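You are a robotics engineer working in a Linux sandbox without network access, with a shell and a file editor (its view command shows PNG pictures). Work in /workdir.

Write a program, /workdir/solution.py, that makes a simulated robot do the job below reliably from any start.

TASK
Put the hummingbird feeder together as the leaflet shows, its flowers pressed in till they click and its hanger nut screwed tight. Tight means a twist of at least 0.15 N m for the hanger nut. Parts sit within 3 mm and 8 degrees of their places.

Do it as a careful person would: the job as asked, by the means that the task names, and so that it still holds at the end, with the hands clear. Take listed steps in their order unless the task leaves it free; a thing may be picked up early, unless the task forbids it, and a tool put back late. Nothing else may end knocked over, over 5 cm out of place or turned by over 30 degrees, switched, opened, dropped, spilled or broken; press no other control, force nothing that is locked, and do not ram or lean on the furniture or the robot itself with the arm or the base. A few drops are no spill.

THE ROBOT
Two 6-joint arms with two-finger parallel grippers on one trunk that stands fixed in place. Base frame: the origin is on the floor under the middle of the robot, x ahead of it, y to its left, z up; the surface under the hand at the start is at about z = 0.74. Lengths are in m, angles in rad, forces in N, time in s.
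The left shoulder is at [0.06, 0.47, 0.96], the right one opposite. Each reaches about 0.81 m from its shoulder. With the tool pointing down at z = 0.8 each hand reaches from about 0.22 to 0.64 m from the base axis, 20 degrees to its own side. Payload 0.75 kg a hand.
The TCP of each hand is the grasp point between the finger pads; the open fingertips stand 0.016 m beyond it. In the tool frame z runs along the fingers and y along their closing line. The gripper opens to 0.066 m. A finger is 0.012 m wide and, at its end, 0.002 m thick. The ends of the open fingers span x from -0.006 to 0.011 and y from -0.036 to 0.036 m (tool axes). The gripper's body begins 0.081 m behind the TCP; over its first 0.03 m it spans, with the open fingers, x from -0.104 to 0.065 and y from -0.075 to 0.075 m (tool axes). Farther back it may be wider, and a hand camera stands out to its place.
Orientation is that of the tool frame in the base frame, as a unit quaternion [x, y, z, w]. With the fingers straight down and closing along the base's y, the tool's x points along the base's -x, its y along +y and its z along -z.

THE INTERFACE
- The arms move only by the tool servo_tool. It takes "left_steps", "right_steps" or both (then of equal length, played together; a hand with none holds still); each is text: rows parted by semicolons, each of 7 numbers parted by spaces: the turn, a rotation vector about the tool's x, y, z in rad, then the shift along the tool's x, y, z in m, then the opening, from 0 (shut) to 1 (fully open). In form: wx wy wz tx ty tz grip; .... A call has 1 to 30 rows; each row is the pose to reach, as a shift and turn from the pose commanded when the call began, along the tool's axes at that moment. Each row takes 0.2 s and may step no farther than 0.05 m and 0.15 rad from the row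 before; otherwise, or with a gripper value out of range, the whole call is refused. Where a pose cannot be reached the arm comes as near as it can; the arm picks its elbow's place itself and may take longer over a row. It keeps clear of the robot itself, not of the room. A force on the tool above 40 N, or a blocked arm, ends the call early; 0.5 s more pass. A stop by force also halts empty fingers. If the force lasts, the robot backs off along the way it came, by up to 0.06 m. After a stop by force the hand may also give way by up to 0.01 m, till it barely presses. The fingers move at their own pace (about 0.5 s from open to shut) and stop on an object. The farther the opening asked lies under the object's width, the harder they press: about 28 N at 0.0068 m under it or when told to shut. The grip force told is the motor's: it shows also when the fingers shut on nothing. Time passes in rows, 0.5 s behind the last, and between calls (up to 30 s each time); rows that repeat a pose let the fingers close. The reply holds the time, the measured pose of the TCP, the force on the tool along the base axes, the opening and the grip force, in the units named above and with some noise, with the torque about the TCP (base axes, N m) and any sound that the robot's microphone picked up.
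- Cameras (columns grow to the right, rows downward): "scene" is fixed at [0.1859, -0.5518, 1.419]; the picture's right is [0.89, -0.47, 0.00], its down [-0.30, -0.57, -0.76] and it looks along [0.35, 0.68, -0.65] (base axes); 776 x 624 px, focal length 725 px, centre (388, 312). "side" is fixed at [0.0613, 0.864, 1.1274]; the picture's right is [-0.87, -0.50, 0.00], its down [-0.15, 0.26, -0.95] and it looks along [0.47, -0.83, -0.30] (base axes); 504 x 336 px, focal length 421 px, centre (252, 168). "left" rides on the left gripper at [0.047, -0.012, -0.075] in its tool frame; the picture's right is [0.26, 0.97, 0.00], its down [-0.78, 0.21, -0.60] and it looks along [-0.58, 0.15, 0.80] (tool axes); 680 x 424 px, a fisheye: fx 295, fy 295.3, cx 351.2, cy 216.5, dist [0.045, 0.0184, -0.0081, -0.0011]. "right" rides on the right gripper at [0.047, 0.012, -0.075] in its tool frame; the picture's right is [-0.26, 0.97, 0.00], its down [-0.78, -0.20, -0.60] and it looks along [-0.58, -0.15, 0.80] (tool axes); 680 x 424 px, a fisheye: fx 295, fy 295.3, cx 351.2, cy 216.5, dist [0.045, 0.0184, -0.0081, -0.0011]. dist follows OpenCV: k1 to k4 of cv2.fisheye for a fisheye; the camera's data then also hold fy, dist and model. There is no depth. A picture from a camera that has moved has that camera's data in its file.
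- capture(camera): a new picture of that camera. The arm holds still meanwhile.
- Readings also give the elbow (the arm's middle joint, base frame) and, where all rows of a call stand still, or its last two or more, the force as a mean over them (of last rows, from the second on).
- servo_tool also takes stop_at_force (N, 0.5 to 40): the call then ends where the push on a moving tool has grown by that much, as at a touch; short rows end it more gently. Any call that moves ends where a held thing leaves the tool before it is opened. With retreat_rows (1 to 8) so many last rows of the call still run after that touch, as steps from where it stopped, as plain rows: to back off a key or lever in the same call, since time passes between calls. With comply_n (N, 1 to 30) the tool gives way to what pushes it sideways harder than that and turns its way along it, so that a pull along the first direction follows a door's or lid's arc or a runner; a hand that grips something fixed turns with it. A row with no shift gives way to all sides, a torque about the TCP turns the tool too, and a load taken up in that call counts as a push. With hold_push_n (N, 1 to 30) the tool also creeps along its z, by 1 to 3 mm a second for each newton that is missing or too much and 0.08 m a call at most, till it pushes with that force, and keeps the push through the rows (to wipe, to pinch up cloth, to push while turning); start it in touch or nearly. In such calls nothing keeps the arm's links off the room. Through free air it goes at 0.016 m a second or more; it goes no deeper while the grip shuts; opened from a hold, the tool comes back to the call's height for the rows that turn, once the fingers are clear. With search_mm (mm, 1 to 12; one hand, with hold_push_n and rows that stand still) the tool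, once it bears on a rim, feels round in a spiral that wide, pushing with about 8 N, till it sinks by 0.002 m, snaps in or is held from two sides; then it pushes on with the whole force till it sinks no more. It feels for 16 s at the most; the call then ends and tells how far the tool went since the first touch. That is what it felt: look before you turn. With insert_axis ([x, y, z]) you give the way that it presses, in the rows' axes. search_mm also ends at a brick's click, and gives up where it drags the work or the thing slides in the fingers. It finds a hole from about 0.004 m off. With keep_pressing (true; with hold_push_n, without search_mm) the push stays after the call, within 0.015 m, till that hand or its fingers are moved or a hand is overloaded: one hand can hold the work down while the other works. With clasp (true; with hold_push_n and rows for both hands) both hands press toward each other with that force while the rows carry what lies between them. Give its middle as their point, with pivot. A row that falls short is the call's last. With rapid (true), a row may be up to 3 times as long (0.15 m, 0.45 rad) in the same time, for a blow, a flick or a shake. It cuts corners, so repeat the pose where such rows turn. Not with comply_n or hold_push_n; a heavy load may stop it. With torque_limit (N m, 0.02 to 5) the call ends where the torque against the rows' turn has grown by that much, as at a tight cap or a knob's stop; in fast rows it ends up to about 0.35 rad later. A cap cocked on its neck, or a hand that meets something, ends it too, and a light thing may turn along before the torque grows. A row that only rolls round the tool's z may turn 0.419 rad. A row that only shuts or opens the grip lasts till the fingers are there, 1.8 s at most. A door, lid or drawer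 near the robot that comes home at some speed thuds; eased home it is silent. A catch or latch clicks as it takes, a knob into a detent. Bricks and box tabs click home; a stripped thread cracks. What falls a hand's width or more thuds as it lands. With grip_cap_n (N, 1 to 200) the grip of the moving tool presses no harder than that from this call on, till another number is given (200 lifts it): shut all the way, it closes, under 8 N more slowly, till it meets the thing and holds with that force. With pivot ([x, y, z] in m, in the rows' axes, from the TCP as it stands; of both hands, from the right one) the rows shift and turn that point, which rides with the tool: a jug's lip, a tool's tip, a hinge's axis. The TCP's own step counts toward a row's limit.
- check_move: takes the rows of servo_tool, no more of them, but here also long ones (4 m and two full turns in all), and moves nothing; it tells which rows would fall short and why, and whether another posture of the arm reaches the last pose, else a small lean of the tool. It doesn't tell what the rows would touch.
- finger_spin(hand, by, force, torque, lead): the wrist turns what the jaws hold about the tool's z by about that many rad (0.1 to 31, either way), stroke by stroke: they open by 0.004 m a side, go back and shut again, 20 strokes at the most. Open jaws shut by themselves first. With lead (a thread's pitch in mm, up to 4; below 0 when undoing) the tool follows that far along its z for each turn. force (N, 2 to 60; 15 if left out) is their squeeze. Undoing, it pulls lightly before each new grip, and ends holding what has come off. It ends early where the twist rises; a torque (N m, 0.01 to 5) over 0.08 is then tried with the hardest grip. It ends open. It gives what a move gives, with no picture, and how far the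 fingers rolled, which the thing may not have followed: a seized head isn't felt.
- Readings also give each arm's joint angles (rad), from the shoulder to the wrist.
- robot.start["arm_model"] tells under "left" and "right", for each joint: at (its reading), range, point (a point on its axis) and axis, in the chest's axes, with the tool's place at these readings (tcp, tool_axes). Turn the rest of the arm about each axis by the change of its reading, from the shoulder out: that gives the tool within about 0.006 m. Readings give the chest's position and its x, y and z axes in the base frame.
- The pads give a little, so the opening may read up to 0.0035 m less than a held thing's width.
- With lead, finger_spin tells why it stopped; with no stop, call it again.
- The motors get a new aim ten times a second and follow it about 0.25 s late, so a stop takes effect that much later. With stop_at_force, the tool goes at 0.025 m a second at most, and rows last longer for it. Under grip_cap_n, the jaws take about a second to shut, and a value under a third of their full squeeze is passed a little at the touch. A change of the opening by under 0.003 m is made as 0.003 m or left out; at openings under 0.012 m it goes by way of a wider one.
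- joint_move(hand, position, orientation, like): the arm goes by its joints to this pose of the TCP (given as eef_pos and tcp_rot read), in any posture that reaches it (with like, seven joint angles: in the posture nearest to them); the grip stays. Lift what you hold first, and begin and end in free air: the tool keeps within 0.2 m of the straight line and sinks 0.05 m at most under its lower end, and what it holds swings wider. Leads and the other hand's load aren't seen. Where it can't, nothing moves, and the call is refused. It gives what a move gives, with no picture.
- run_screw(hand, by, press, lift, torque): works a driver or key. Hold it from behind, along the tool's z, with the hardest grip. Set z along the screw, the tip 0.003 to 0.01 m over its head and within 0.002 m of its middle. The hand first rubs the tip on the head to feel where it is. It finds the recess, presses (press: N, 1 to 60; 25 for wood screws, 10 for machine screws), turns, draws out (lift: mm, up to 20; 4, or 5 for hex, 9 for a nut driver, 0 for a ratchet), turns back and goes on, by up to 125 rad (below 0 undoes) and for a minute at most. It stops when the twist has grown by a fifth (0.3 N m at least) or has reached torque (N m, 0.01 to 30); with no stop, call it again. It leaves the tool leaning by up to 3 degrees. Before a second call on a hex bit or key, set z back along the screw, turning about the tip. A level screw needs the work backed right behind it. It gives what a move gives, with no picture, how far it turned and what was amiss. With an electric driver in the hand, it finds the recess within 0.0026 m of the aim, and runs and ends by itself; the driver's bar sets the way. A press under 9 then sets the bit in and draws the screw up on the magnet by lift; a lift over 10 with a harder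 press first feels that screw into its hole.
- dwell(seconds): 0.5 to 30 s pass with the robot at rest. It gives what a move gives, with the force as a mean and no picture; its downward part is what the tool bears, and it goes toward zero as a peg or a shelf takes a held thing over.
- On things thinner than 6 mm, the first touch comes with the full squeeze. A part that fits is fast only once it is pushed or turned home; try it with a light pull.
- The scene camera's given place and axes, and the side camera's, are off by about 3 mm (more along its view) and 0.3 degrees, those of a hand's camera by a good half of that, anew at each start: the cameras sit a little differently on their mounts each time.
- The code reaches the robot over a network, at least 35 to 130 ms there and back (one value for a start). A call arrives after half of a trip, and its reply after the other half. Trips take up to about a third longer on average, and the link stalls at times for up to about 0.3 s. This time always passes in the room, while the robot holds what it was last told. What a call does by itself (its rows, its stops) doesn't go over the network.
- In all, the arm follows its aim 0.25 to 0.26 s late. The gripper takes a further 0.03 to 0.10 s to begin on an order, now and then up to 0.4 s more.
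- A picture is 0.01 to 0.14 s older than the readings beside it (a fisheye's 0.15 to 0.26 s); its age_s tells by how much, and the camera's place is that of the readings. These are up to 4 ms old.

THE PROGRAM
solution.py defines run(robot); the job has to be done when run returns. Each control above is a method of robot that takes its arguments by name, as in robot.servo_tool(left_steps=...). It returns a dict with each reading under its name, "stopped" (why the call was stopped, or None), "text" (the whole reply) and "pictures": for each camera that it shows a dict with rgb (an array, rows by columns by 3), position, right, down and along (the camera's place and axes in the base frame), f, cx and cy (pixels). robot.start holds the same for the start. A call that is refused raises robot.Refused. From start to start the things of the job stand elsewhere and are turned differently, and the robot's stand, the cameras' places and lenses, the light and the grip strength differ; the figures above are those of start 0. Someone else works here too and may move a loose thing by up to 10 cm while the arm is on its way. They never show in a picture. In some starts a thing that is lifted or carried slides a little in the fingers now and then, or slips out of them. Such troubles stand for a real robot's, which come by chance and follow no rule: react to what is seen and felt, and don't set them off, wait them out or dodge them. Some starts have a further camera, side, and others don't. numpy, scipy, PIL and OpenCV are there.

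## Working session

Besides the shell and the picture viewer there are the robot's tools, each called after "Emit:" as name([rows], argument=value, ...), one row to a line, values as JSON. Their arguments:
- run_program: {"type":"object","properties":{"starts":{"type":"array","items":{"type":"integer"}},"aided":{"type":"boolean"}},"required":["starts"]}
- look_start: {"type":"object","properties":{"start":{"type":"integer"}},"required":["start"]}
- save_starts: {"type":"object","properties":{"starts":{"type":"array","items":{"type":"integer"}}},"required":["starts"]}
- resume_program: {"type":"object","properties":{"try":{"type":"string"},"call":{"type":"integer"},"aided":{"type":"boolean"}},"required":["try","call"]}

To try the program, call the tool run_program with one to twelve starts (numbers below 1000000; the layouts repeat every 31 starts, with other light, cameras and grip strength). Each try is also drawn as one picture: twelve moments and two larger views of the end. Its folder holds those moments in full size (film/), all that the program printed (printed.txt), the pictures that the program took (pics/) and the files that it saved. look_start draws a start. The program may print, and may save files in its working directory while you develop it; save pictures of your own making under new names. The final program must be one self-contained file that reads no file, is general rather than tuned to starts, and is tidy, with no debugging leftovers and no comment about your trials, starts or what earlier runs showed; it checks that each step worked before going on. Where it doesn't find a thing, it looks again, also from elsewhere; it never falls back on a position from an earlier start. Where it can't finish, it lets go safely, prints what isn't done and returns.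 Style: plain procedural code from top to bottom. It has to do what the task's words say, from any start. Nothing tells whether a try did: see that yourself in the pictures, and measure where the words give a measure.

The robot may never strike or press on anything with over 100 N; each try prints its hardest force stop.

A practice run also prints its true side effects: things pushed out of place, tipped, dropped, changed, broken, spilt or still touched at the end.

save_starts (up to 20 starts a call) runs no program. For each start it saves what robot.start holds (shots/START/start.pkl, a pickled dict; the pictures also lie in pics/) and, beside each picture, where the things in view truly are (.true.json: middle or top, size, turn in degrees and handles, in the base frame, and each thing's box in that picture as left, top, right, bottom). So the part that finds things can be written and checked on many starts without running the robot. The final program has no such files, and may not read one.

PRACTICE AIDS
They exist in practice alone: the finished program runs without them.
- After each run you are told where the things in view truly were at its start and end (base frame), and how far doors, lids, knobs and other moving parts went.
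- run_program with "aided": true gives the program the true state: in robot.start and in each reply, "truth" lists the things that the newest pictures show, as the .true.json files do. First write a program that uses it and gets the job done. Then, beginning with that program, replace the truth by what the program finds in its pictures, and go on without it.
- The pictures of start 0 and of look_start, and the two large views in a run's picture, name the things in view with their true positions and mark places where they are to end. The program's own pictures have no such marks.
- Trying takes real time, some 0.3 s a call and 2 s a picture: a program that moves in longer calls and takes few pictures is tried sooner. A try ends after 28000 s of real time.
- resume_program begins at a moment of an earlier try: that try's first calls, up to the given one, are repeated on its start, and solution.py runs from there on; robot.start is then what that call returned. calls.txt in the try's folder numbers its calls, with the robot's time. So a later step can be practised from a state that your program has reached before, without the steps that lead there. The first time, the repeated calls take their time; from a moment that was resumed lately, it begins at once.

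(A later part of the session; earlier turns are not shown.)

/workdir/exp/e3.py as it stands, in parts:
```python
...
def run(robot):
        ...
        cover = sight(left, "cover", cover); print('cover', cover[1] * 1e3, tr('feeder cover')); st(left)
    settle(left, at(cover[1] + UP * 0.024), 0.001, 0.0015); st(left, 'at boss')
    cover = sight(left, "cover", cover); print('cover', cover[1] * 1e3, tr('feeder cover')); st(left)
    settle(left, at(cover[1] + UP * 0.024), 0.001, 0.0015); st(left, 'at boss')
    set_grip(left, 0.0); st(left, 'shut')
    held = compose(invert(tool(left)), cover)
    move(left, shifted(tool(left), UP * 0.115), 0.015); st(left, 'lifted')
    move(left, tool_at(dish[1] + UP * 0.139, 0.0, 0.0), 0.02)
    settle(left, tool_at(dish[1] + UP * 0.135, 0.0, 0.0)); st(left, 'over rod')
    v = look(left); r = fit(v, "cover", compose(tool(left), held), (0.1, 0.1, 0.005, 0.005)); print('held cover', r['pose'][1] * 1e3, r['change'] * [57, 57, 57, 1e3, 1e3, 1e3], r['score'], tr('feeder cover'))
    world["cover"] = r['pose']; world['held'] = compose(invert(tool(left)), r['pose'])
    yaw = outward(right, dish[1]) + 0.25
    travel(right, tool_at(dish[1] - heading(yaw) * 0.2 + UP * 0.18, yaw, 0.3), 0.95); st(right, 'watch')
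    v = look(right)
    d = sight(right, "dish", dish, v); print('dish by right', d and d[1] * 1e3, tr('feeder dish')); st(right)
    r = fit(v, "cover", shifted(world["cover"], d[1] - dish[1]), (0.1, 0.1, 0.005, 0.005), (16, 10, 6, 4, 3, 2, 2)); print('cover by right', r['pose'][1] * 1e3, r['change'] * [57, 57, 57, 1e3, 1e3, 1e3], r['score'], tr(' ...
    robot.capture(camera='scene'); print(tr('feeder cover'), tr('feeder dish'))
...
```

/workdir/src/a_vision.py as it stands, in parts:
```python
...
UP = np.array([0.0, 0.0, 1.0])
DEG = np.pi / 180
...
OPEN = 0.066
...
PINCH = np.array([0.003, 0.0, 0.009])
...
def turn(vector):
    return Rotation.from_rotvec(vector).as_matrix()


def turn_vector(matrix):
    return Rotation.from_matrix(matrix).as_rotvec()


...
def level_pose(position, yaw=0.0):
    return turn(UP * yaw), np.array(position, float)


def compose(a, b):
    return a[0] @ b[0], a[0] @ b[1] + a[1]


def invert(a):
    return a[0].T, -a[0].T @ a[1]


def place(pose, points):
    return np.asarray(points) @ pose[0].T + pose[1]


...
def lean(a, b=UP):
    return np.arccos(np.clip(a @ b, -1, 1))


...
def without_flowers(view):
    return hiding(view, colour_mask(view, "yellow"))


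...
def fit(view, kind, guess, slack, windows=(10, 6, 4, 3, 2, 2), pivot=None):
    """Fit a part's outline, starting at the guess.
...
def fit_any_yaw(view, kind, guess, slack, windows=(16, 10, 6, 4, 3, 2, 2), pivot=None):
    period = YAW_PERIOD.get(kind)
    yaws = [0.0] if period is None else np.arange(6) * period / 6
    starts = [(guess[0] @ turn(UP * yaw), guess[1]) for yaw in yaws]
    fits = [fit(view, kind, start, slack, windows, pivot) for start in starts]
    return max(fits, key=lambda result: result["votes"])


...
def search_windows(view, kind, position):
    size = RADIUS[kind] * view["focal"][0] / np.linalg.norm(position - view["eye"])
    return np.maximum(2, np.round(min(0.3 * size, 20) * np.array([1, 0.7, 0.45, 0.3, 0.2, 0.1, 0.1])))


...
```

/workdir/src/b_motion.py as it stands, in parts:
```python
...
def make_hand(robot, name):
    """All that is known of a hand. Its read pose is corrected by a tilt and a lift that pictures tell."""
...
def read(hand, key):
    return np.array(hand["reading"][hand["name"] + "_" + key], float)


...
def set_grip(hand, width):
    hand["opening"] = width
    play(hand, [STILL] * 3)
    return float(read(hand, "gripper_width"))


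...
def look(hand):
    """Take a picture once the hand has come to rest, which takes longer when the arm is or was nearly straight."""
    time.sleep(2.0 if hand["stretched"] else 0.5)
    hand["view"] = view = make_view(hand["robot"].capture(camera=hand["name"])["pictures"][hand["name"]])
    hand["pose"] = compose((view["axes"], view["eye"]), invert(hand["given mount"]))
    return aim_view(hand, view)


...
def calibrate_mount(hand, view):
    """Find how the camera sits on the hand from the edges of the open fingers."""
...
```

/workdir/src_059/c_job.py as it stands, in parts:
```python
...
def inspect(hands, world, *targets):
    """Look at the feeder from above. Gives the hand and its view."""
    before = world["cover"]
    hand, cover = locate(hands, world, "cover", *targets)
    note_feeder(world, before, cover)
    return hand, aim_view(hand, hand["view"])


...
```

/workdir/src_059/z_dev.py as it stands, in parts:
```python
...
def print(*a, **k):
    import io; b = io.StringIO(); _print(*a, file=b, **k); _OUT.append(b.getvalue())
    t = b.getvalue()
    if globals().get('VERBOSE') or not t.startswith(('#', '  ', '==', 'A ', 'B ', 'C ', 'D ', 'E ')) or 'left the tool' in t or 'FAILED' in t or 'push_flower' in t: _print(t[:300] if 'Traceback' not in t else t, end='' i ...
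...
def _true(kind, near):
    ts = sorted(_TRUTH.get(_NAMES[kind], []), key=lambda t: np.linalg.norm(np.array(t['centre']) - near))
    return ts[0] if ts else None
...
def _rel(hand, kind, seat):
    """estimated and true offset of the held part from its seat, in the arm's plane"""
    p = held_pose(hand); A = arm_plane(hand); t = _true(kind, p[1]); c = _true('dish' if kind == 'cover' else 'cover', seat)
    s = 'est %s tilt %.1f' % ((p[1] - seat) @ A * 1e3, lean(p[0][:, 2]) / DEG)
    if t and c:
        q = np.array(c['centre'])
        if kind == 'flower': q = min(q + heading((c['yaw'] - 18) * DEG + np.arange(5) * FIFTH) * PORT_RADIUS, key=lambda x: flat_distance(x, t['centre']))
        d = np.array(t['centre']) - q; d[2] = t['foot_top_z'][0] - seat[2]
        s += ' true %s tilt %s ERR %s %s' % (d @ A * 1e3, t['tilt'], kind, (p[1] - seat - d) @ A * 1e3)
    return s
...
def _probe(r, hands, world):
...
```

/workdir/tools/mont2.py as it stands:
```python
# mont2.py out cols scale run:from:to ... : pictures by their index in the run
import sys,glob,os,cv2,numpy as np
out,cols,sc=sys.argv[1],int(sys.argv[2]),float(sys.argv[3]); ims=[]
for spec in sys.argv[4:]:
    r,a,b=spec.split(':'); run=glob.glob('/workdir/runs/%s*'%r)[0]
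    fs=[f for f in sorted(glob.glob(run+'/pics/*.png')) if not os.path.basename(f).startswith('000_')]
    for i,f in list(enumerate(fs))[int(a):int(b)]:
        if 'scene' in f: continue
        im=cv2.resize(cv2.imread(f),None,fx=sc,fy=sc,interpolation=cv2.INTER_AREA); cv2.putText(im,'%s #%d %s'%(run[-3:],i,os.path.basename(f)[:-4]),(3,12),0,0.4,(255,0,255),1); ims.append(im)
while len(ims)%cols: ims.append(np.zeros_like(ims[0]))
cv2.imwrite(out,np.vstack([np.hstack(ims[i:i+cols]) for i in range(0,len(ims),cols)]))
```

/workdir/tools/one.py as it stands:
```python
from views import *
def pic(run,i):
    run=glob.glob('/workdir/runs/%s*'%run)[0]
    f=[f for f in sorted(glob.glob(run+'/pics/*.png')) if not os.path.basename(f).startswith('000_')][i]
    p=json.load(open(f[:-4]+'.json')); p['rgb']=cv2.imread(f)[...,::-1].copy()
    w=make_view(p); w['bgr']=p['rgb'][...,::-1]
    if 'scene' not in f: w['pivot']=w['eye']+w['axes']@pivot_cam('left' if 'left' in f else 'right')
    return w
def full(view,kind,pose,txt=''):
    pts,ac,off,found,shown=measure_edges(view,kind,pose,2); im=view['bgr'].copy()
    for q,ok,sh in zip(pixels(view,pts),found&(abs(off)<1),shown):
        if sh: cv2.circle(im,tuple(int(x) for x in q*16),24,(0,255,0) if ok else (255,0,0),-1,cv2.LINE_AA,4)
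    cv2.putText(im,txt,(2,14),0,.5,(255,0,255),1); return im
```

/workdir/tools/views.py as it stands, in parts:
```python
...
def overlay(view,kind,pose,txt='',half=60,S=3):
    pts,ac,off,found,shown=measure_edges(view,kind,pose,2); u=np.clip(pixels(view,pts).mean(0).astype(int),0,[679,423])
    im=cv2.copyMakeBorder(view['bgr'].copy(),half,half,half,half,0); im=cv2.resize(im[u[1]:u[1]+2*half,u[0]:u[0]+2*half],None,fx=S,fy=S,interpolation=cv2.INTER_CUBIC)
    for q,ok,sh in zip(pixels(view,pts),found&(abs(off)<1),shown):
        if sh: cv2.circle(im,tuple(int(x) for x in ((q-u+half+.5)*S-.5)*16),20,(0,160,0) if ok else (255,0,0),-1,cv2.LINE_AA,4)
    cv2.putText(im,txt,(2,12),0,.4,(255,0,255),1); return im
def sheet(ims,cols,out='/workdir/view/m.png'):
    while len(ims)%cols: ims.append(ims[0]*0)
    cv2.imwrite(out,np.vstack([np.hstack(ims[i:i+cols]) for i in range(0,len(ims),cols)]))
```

View /workdir/view/m.png

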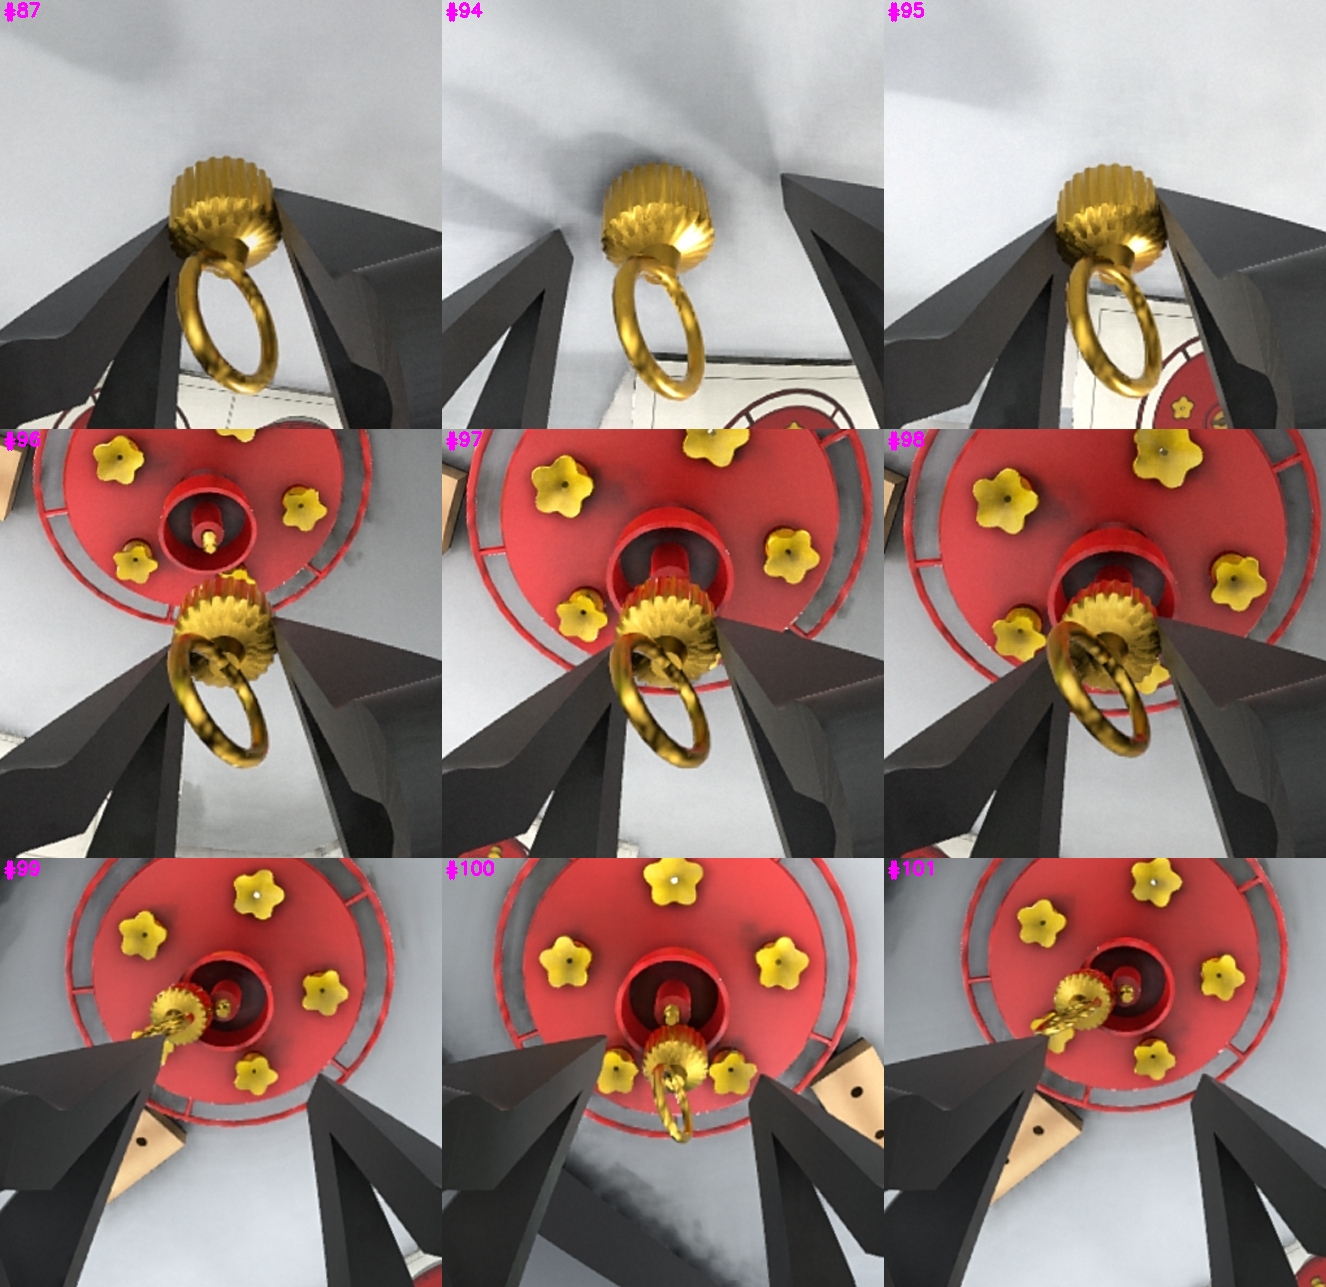

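```bash
cd /workdir && cat > tools/t163.py <<'EOF'
from one import *
ims=[]
def toolpose(v):
    s=-1
    A=np.array([[0.26*s,0.97,0],[-0.78,0.21*s,-0.60],[-0.58,0.15*s,0.80]])
    return v['axes']@Rotation.from_matrix(A).as_matrix(), v['pivot']
v=pic('060_start163',95); T=toolpose(v)
g=level_pose(place(T,PINCH)-UP*.012)
r=fit_any_yaw(v,'nut',g,(0.03,.3,.005,.005),(22,16,10,6,4,3,2,2),place(T,PINCH))
grasped=compose(invert(T),r['pose']); print(95,'%.2f'%r['score'],grasped[1]*1e3,r['change'][:3]/DEG)
ims.append(overlay(v,'nut',r['pose'],'95',half=100,S=2))
for i in (96,97,98):
    v=pic('060_start163',i); T=toolpose(v)
    c=fit_any_yaw(without_flowers(v),'cover',level_pose([.327,.081,.767]),(0.04,.3,.03,.004),search_windows(v,'cover',g[1]),v['pivot'])
    guess,pivot=compose(T,grasped),place(T,PINCH)
    def rep(tag,r):
        h=compose(invert(T),r['pose']); rel=compose(invert(c['pose']),r['pose'])
        print(i,tag,'%.2f'%r['score'],'d',(h[1]-grasped[1])*1e3,'rot',turn_vector(h[0]@grasped[0].T)/DEG,'over rod',c['pose'][0]@rel[1]*1e3,'tilt %.1f'%(lean(rel[0][:,2])/DEG))
    best=fit(v,'nut',guess,(0.004,0.1,0.002,0.0002),(10,6,4,3,2,2),pivot); rep('tight',best)
    for angle,drop in ((0,0),(-.2,0),(.2,0),(0,.007)):
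        sw=turn(T[0][:,1]*angle); st=sw@guess[0],pivot+sw@(guess[1]-pivot)-UP*drop
        o=fit(v,'nut',st,(0.12,0.2,0.008,0.008),(22,16,10,6,4,3,2,2),pivot); rep('loose',o)
        if o['score']>best['score']+.05: best=o
    ims.append(overlay(v,'nut',best['pose'],str(i),half=100,S=2))
sheet(ims,4)
EOF
cd tools && timeout 100 python3 t163.py </dev/null
```

```text
95 0.82 [ 5.7 -2.9 19.5] [-5.8 -0.2 28.4]
96 tight 0.17 d [-1.1 -0.6  0.4] rot [-0.6  0.  -2. ] over rod [-12.4 -11.9 157.2] tilt 4.8
96 loose 0.67 d [1.2 1.  7.1] rot [ -1.3 -15.8   0.1] over rod [-13.4 -11.4 150. ] tilt 20.6
96 loose 0.67 d [1.2 1.  7.1] rot [ -1.3 -15.8   0.1] over rod [-13.4 -11.4 150. ] tilt 20.6
96 loose 0.69 d [1.1 1.  7.4] rot [ -1.3 -15.6  -0.1] over rod [-13.3 -11.3 149.8] tilt 20.4
96 loose 0.68 d [1.2 1.  7.1] rot [ -1.3 -15.8   0.1] over rod [-13.4 -11.4 150. ] tilt 20.6
97 tight 0.19 d [-0.8 -0.4  0.1] rot [-1.1  0.1 -3.4] over rod [  5.7  -5.6 105.1] tilt 16.6
97 loose 0.35 d [-9.  -2.7 24.4] rot [-3.  -3.9 -5.8] over rod [16.7 -0.5 82.4] tilt 12.5
97 loose 0.61 d [1.2 1.5 6.8] rot [ -1.7 -16.3   0.7] over rod [ 4.1 -5.8 98.1] tilt 1.9
97 loose 0.38 d [-9.1 -2.7 24.8] rot [-3.1 -3.4 -5.9] over rod [16.8 -0.4 82. ] tilt 13.0
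97 loose 0.62 d [1.2 1.4 6.8] rot [ -1.6 -16.3   0.7] over rod [ 4.1 -5.8 98.1] tilt 2.0
98 tight 0.21 d [-0. -0.  0.] rot [-3.2  0.1 -9.6] over rod [-1.3 -8.1 79.1] tilt 6.2
98 loose 0.23 d [ 0.5 -1.3 -1.6] rot [10.2  0.5  5.7] over rod [-0.8 -9.3 80.8] tilt 10.2
98 loose 0.54 d [-0.3  1.   7.1] rot [ -0.8 -22.6   0.6] over rod [-0.9 -7.2 72. ] tilt 16.5
98 loose 0.24 d [ 2.1 -1.  -3.3] rot [8.8 8.3 3. ] over rod [ -2.3 -10.4  82.3] tilt 16.2
98 loose 0.26 d [-6.8 -2.6  3.1] rot [  7.  -20.3  -0.7] over rod [ 5.3 -4.3 76.9] tilt 15.5
```

View /workdir/view/m.png

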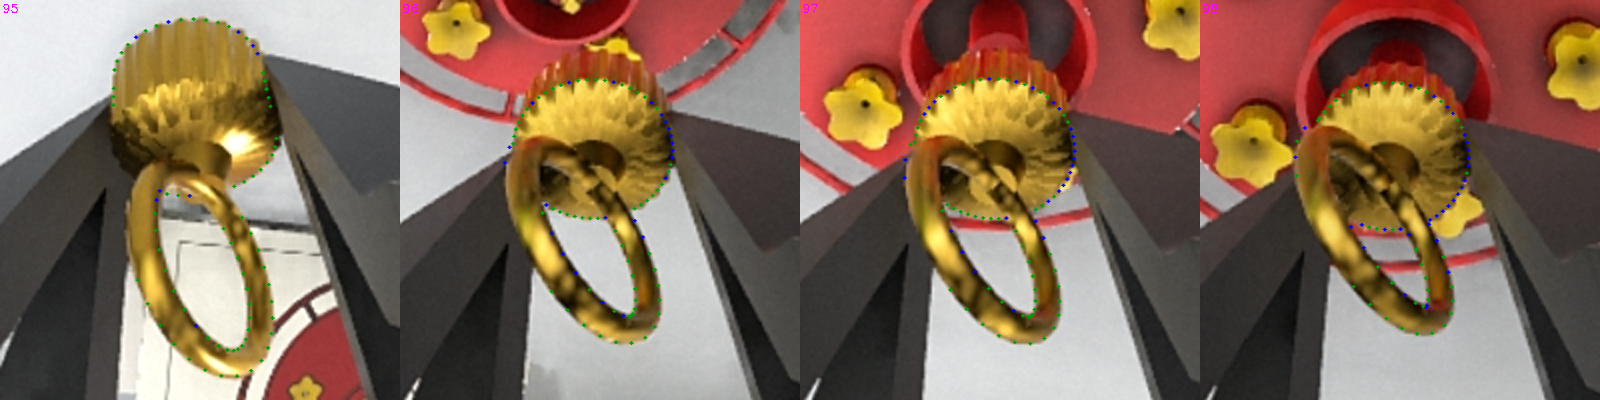

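```bash
cd /workdir
timeout 60 python3 tools/mont2.py view/m.png 7 0.32 060_start164:54:98 </dev/null
```

```text
(no output)
```

View /workdir/view/m.png

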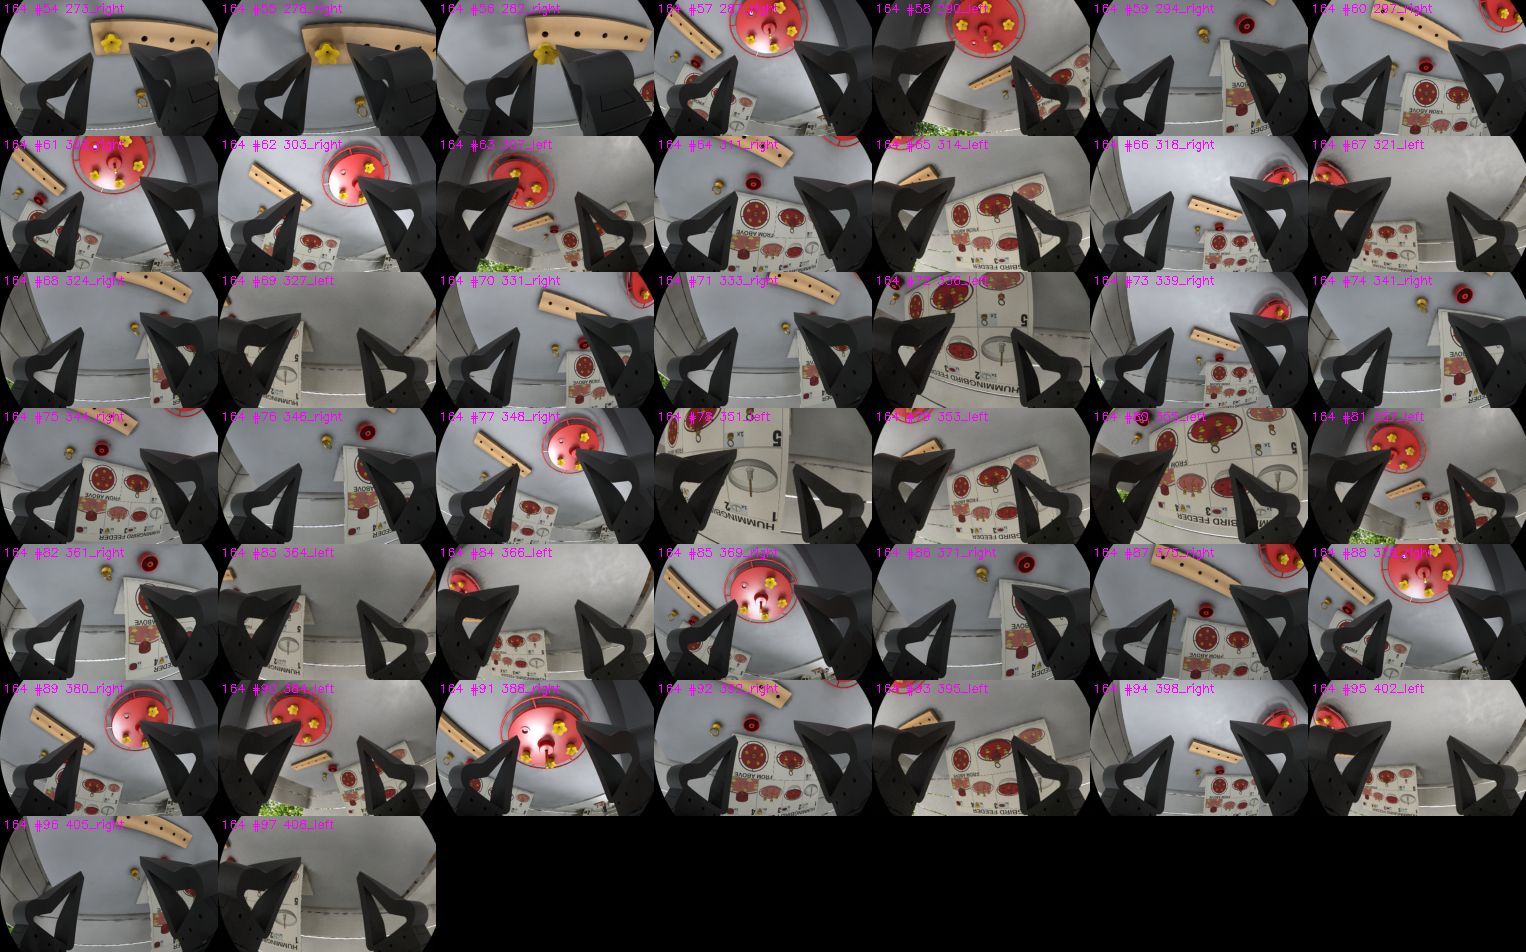

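```bash
cd /workdir && timeout 60 python3 tools/mont2.py view/m.png 6 0.36 060_start161:71:101 </dev/null; awk '$1>=575 {printf "%s@%s ", $1,$2}' runs/060_start161/calls.txt; timeout 60 python3 tools/mont2.py view/m2.png 7 0.32 060_start166:64:83 060_start167:4:24 060_start162:4:19 </dev/null
```

```text
575@832.5 576@833.5 577@834.6 578@835.6 579@836.6 580@837.6 581@838.5 582@839.5 583@840.9 584@842.5 585@846.1 586@847.9 587@848.7 588@850.5 589@851.1 590@853.8 591@854.4 592@855.6 593@856.6 594@857.6 595@858.6 596@859.6 597@860.8 598@861.7 599@862.7 600@863.7 601@864.7 602@866.1 603@867.7 604@873.8 605@876.0 606@881.2 607@883.0 608@883.8 609@886.0 610@887.6 611@891.7 
```

View /workdir/view/m.png

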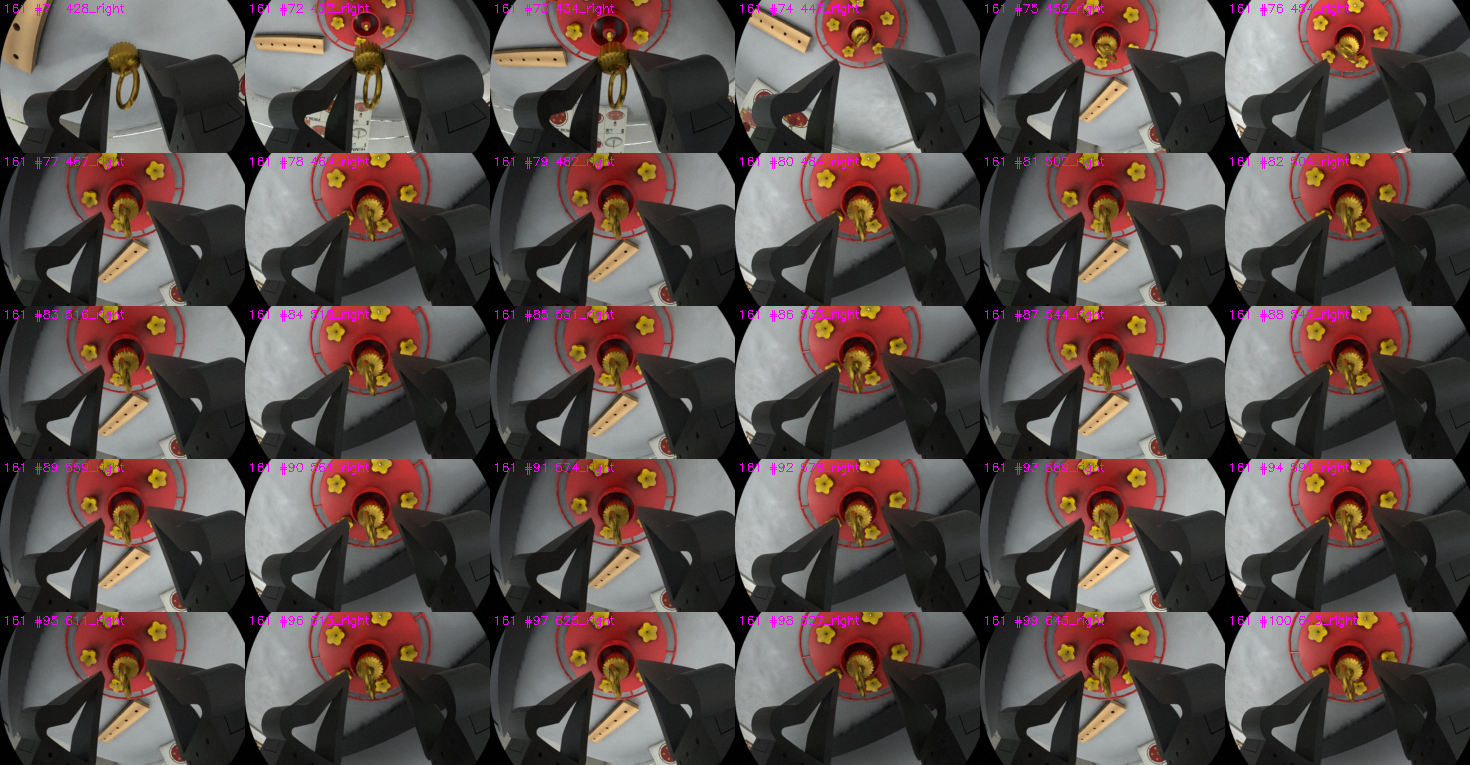

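View /workdir/view/m2.png

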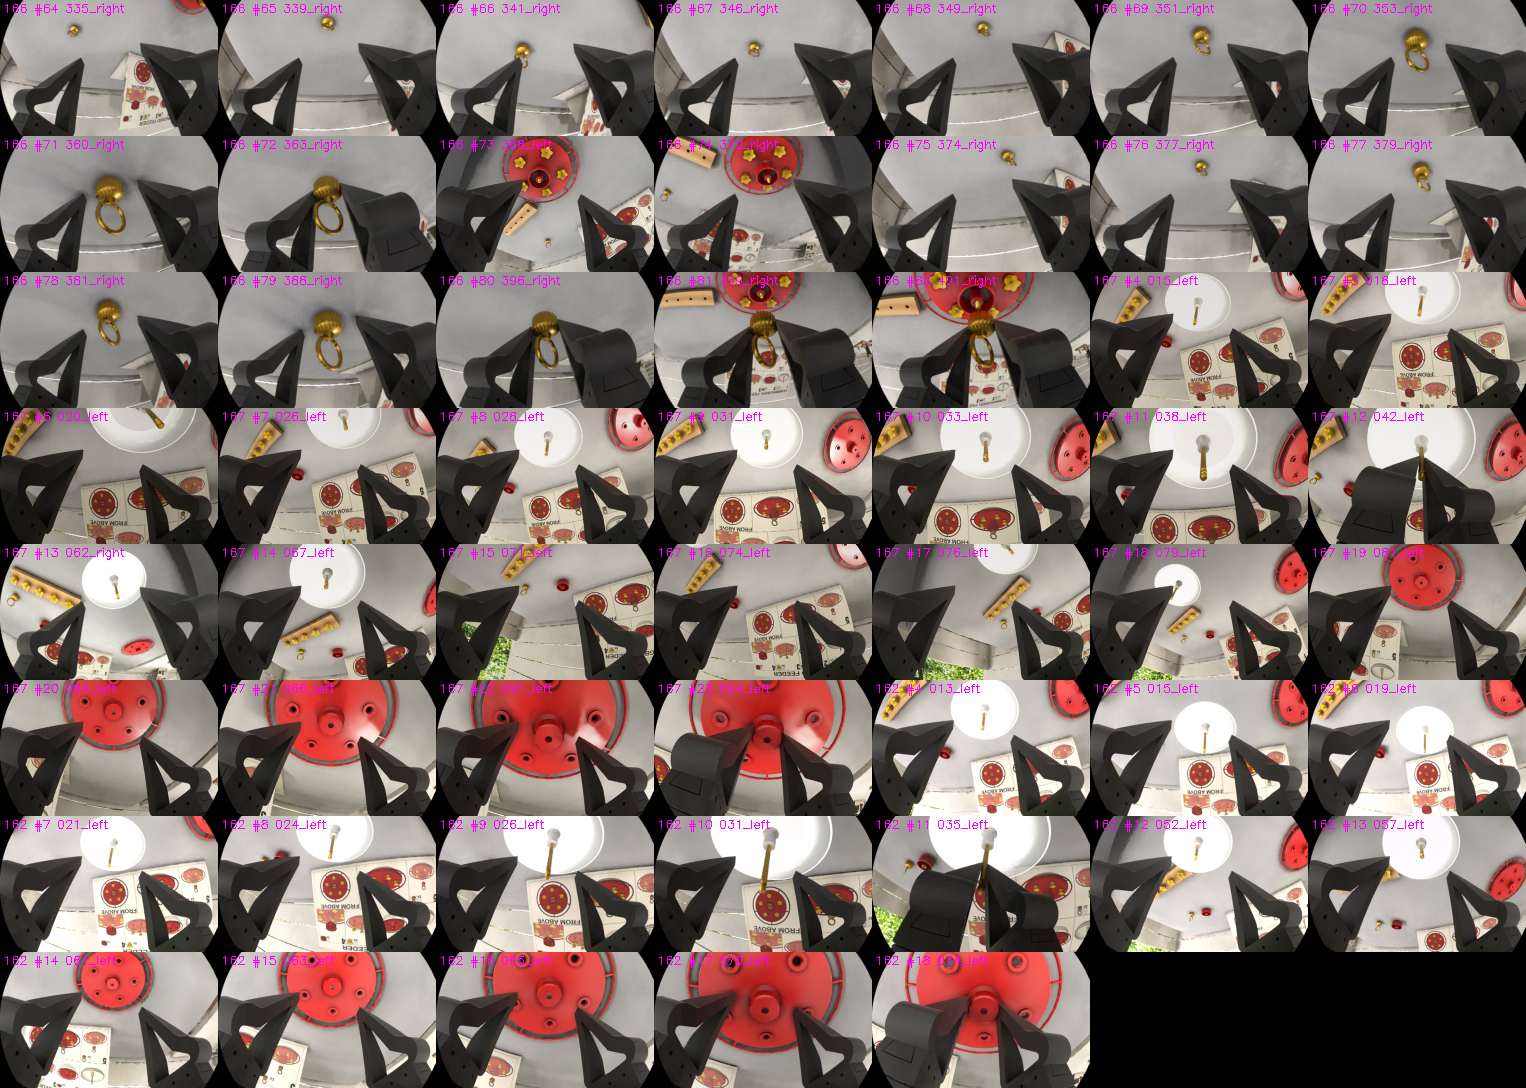

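```bash
cd /workdir && cat exp/state.py; cat exp/e_nut.py; timeout 20 python3 - <<'EOF'
for run in ('060_start161','060_start165','060_start158'):
    L=[l.split() for l in open('/workdir/runs/%s/calls.txt'%run)]
    t=[float(l[1]) for l in L]; n=len(L)
    print(run,' '.join('%d:%.1f'%(i+1,t[i]-t[i-1]) for i in range(n-215,n) if t[i]-t[i-1]>3.05))
EOF
```

```text
STATE = '/workdir/runs/050_start153/fit_cover.pkl'
COUNT, LOST = 5, True


_pick = pick
_done = [not RING]
def pick(hands, world, kind, target):
    hand = _pick(hands, world, kind, target)
    if not _done[0]:
        _done[0] = True
        sink(hand); let_go(hand, 0.06)
        move(hand, shifted(tool(hand), UP * 0.026), 0.01, 2)
        print('F ring grip', set_grip(hand, 0.0))
        rise(hand, 0.035)
    return hand


def run(robot):
    hands, world = load_state(STATE, robot)
    try:
        fit_nut(hands, world)
        print('F nut on', _tstr('nut', world['cover'][1]))
        if not RING: screw_nut(hands, world)
    except Unfinished as e:
        print('F unfinished', e)
    for hand in hands: park(hand)
060_start161 416:3.8 430:5.8 449:3.4 463:3.4 477:4.2 490:5.8 504:5.4 518:3.4 533:3.4 554:3.4 568:3.4 585:3.6 604:6.1 606:5.2 611:4.1
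060_start165 342:4.4 343:3.8 357:3.8 372:3.4 390:5.8 405:4.6 423:4.6 439:5.0 454:6.2 468:5.3 478:6.2 492:5.8 508:5.0 522:3.6 529:5.4
060_start158 377:3.3 391:6.5 406:5.9 421:6.2 435:5.3 449:5.4 464:6.2 477:4.9 491:5.7 506:5.7 521:5.0 536:4.6 553:3.8 555:5.9 560:4.0
```

```bash
cd /workdir && cat > exp/fresh.py <<'EOF'


def fresh(robot, calibrate=True):
    """hands and world for a resumed run that saved no state"""
    start = dict(robot.dwell(seconds=0.5))
    start['pictures'] = {n: robot.capture(camera=n)['pictures'][n] for n in ('left', 'right')}
    start.setdefault('chest position', [0, 0, 0.96])
    robot.start = start
    hands = [make_hand(robot, n) for n in ('left', 'right')]
    for hand in hands:
        if calibrate and read(hand, 'gripper_width') > 0.035:
            set_grip(hand, OPEN); calibrate_mount(hand, look(hand))
    return hands, {"covered": True, "filled": []}
EOF
cat > exp/e_probe.py <<'EOF'


def run(robot):
    hands, world = fresh(robot)
    robot.capture(camera='scene')
    c = _true('cover', 0)
    world['cover'] = level_pose([*c['centre'][:2], 0.767], (c['yaw'] - 18) * DEG)
    inspect(hands, world)
    _probe(None, hands, world)
EOF
./build.sh src/c_job.py exp/fresh.py exp/e_probe.py
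```

```text
1661 solution.py
```

Emit:
resume_program(try="060_start161", call=611, aided=true)

```text
start 161: the program ran to its end; ended at 931 s after 33 calls; force stops 0; side effects: none; picture: runs/061_start161/film.png
truly, at the start (base frame, m): feeder dish middle [0.521, 0.058, 0.789], turned -74.0 degrees; feeder cover middle [0.499, 0.366, 0.755], turned -69.0 degrees; ant moat cup middle [0.58, -0.104, 0.754], turned -103.0 degrees; flower port middle [0.45, -0.099, 0.761], turned -77.0 degrees; flower port middle [0.46, -0.145, 0.761], turned -77.0 degrees; flower port middle [0.47, -0.191, 0.761], turned -77.0 degrees; flower port middle [0.48, -0.237, 0.761], turned -77.0 degrees; flower port middle [0.491, -0.283, 0.761], turned -77.0 degrees; hanger nut middle [0.57, -0.176, 0.766], turned -62.0 degrees; flower holder middle [0.47, -0.191, 0.749], turned -77.0 degrees
truly, at the end (base frame, m): feeder dish middle [0.326, -0.003, 0.789], turned 78.0 degrees; feeder cover middle [0.326, -0.003, 0.782], turned 52.0 degrees; ant moat cup middle [0.326, -0.003, 0.811], turned 52.0 degrees; flower port middle [0.308, -0.054, 0.784], turned 125.0 degrees; flower port middle [0.272, -0.001, 0.784], turned 50.0 degrees; flower port middle [0.369, -0.036, 0.784], turned 124.0 degrees; flower port middle [0.312, 0.049, 0.784], turned -165.0 degrees; flower port middle [0.371, 0.027, 0.784], turned 124.0 degrees; hanger nut middle [0.326, -0.003, 0.852], turned 127.0 degrees; flower holder middle [0.465, -0.195, 0.749], turned -78.0 degrees
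PROBE start rel 50 dish 85
PROBE  0.32/50/83 0.45/49/83 0.51/49/83
END rel 49 dish 78
```

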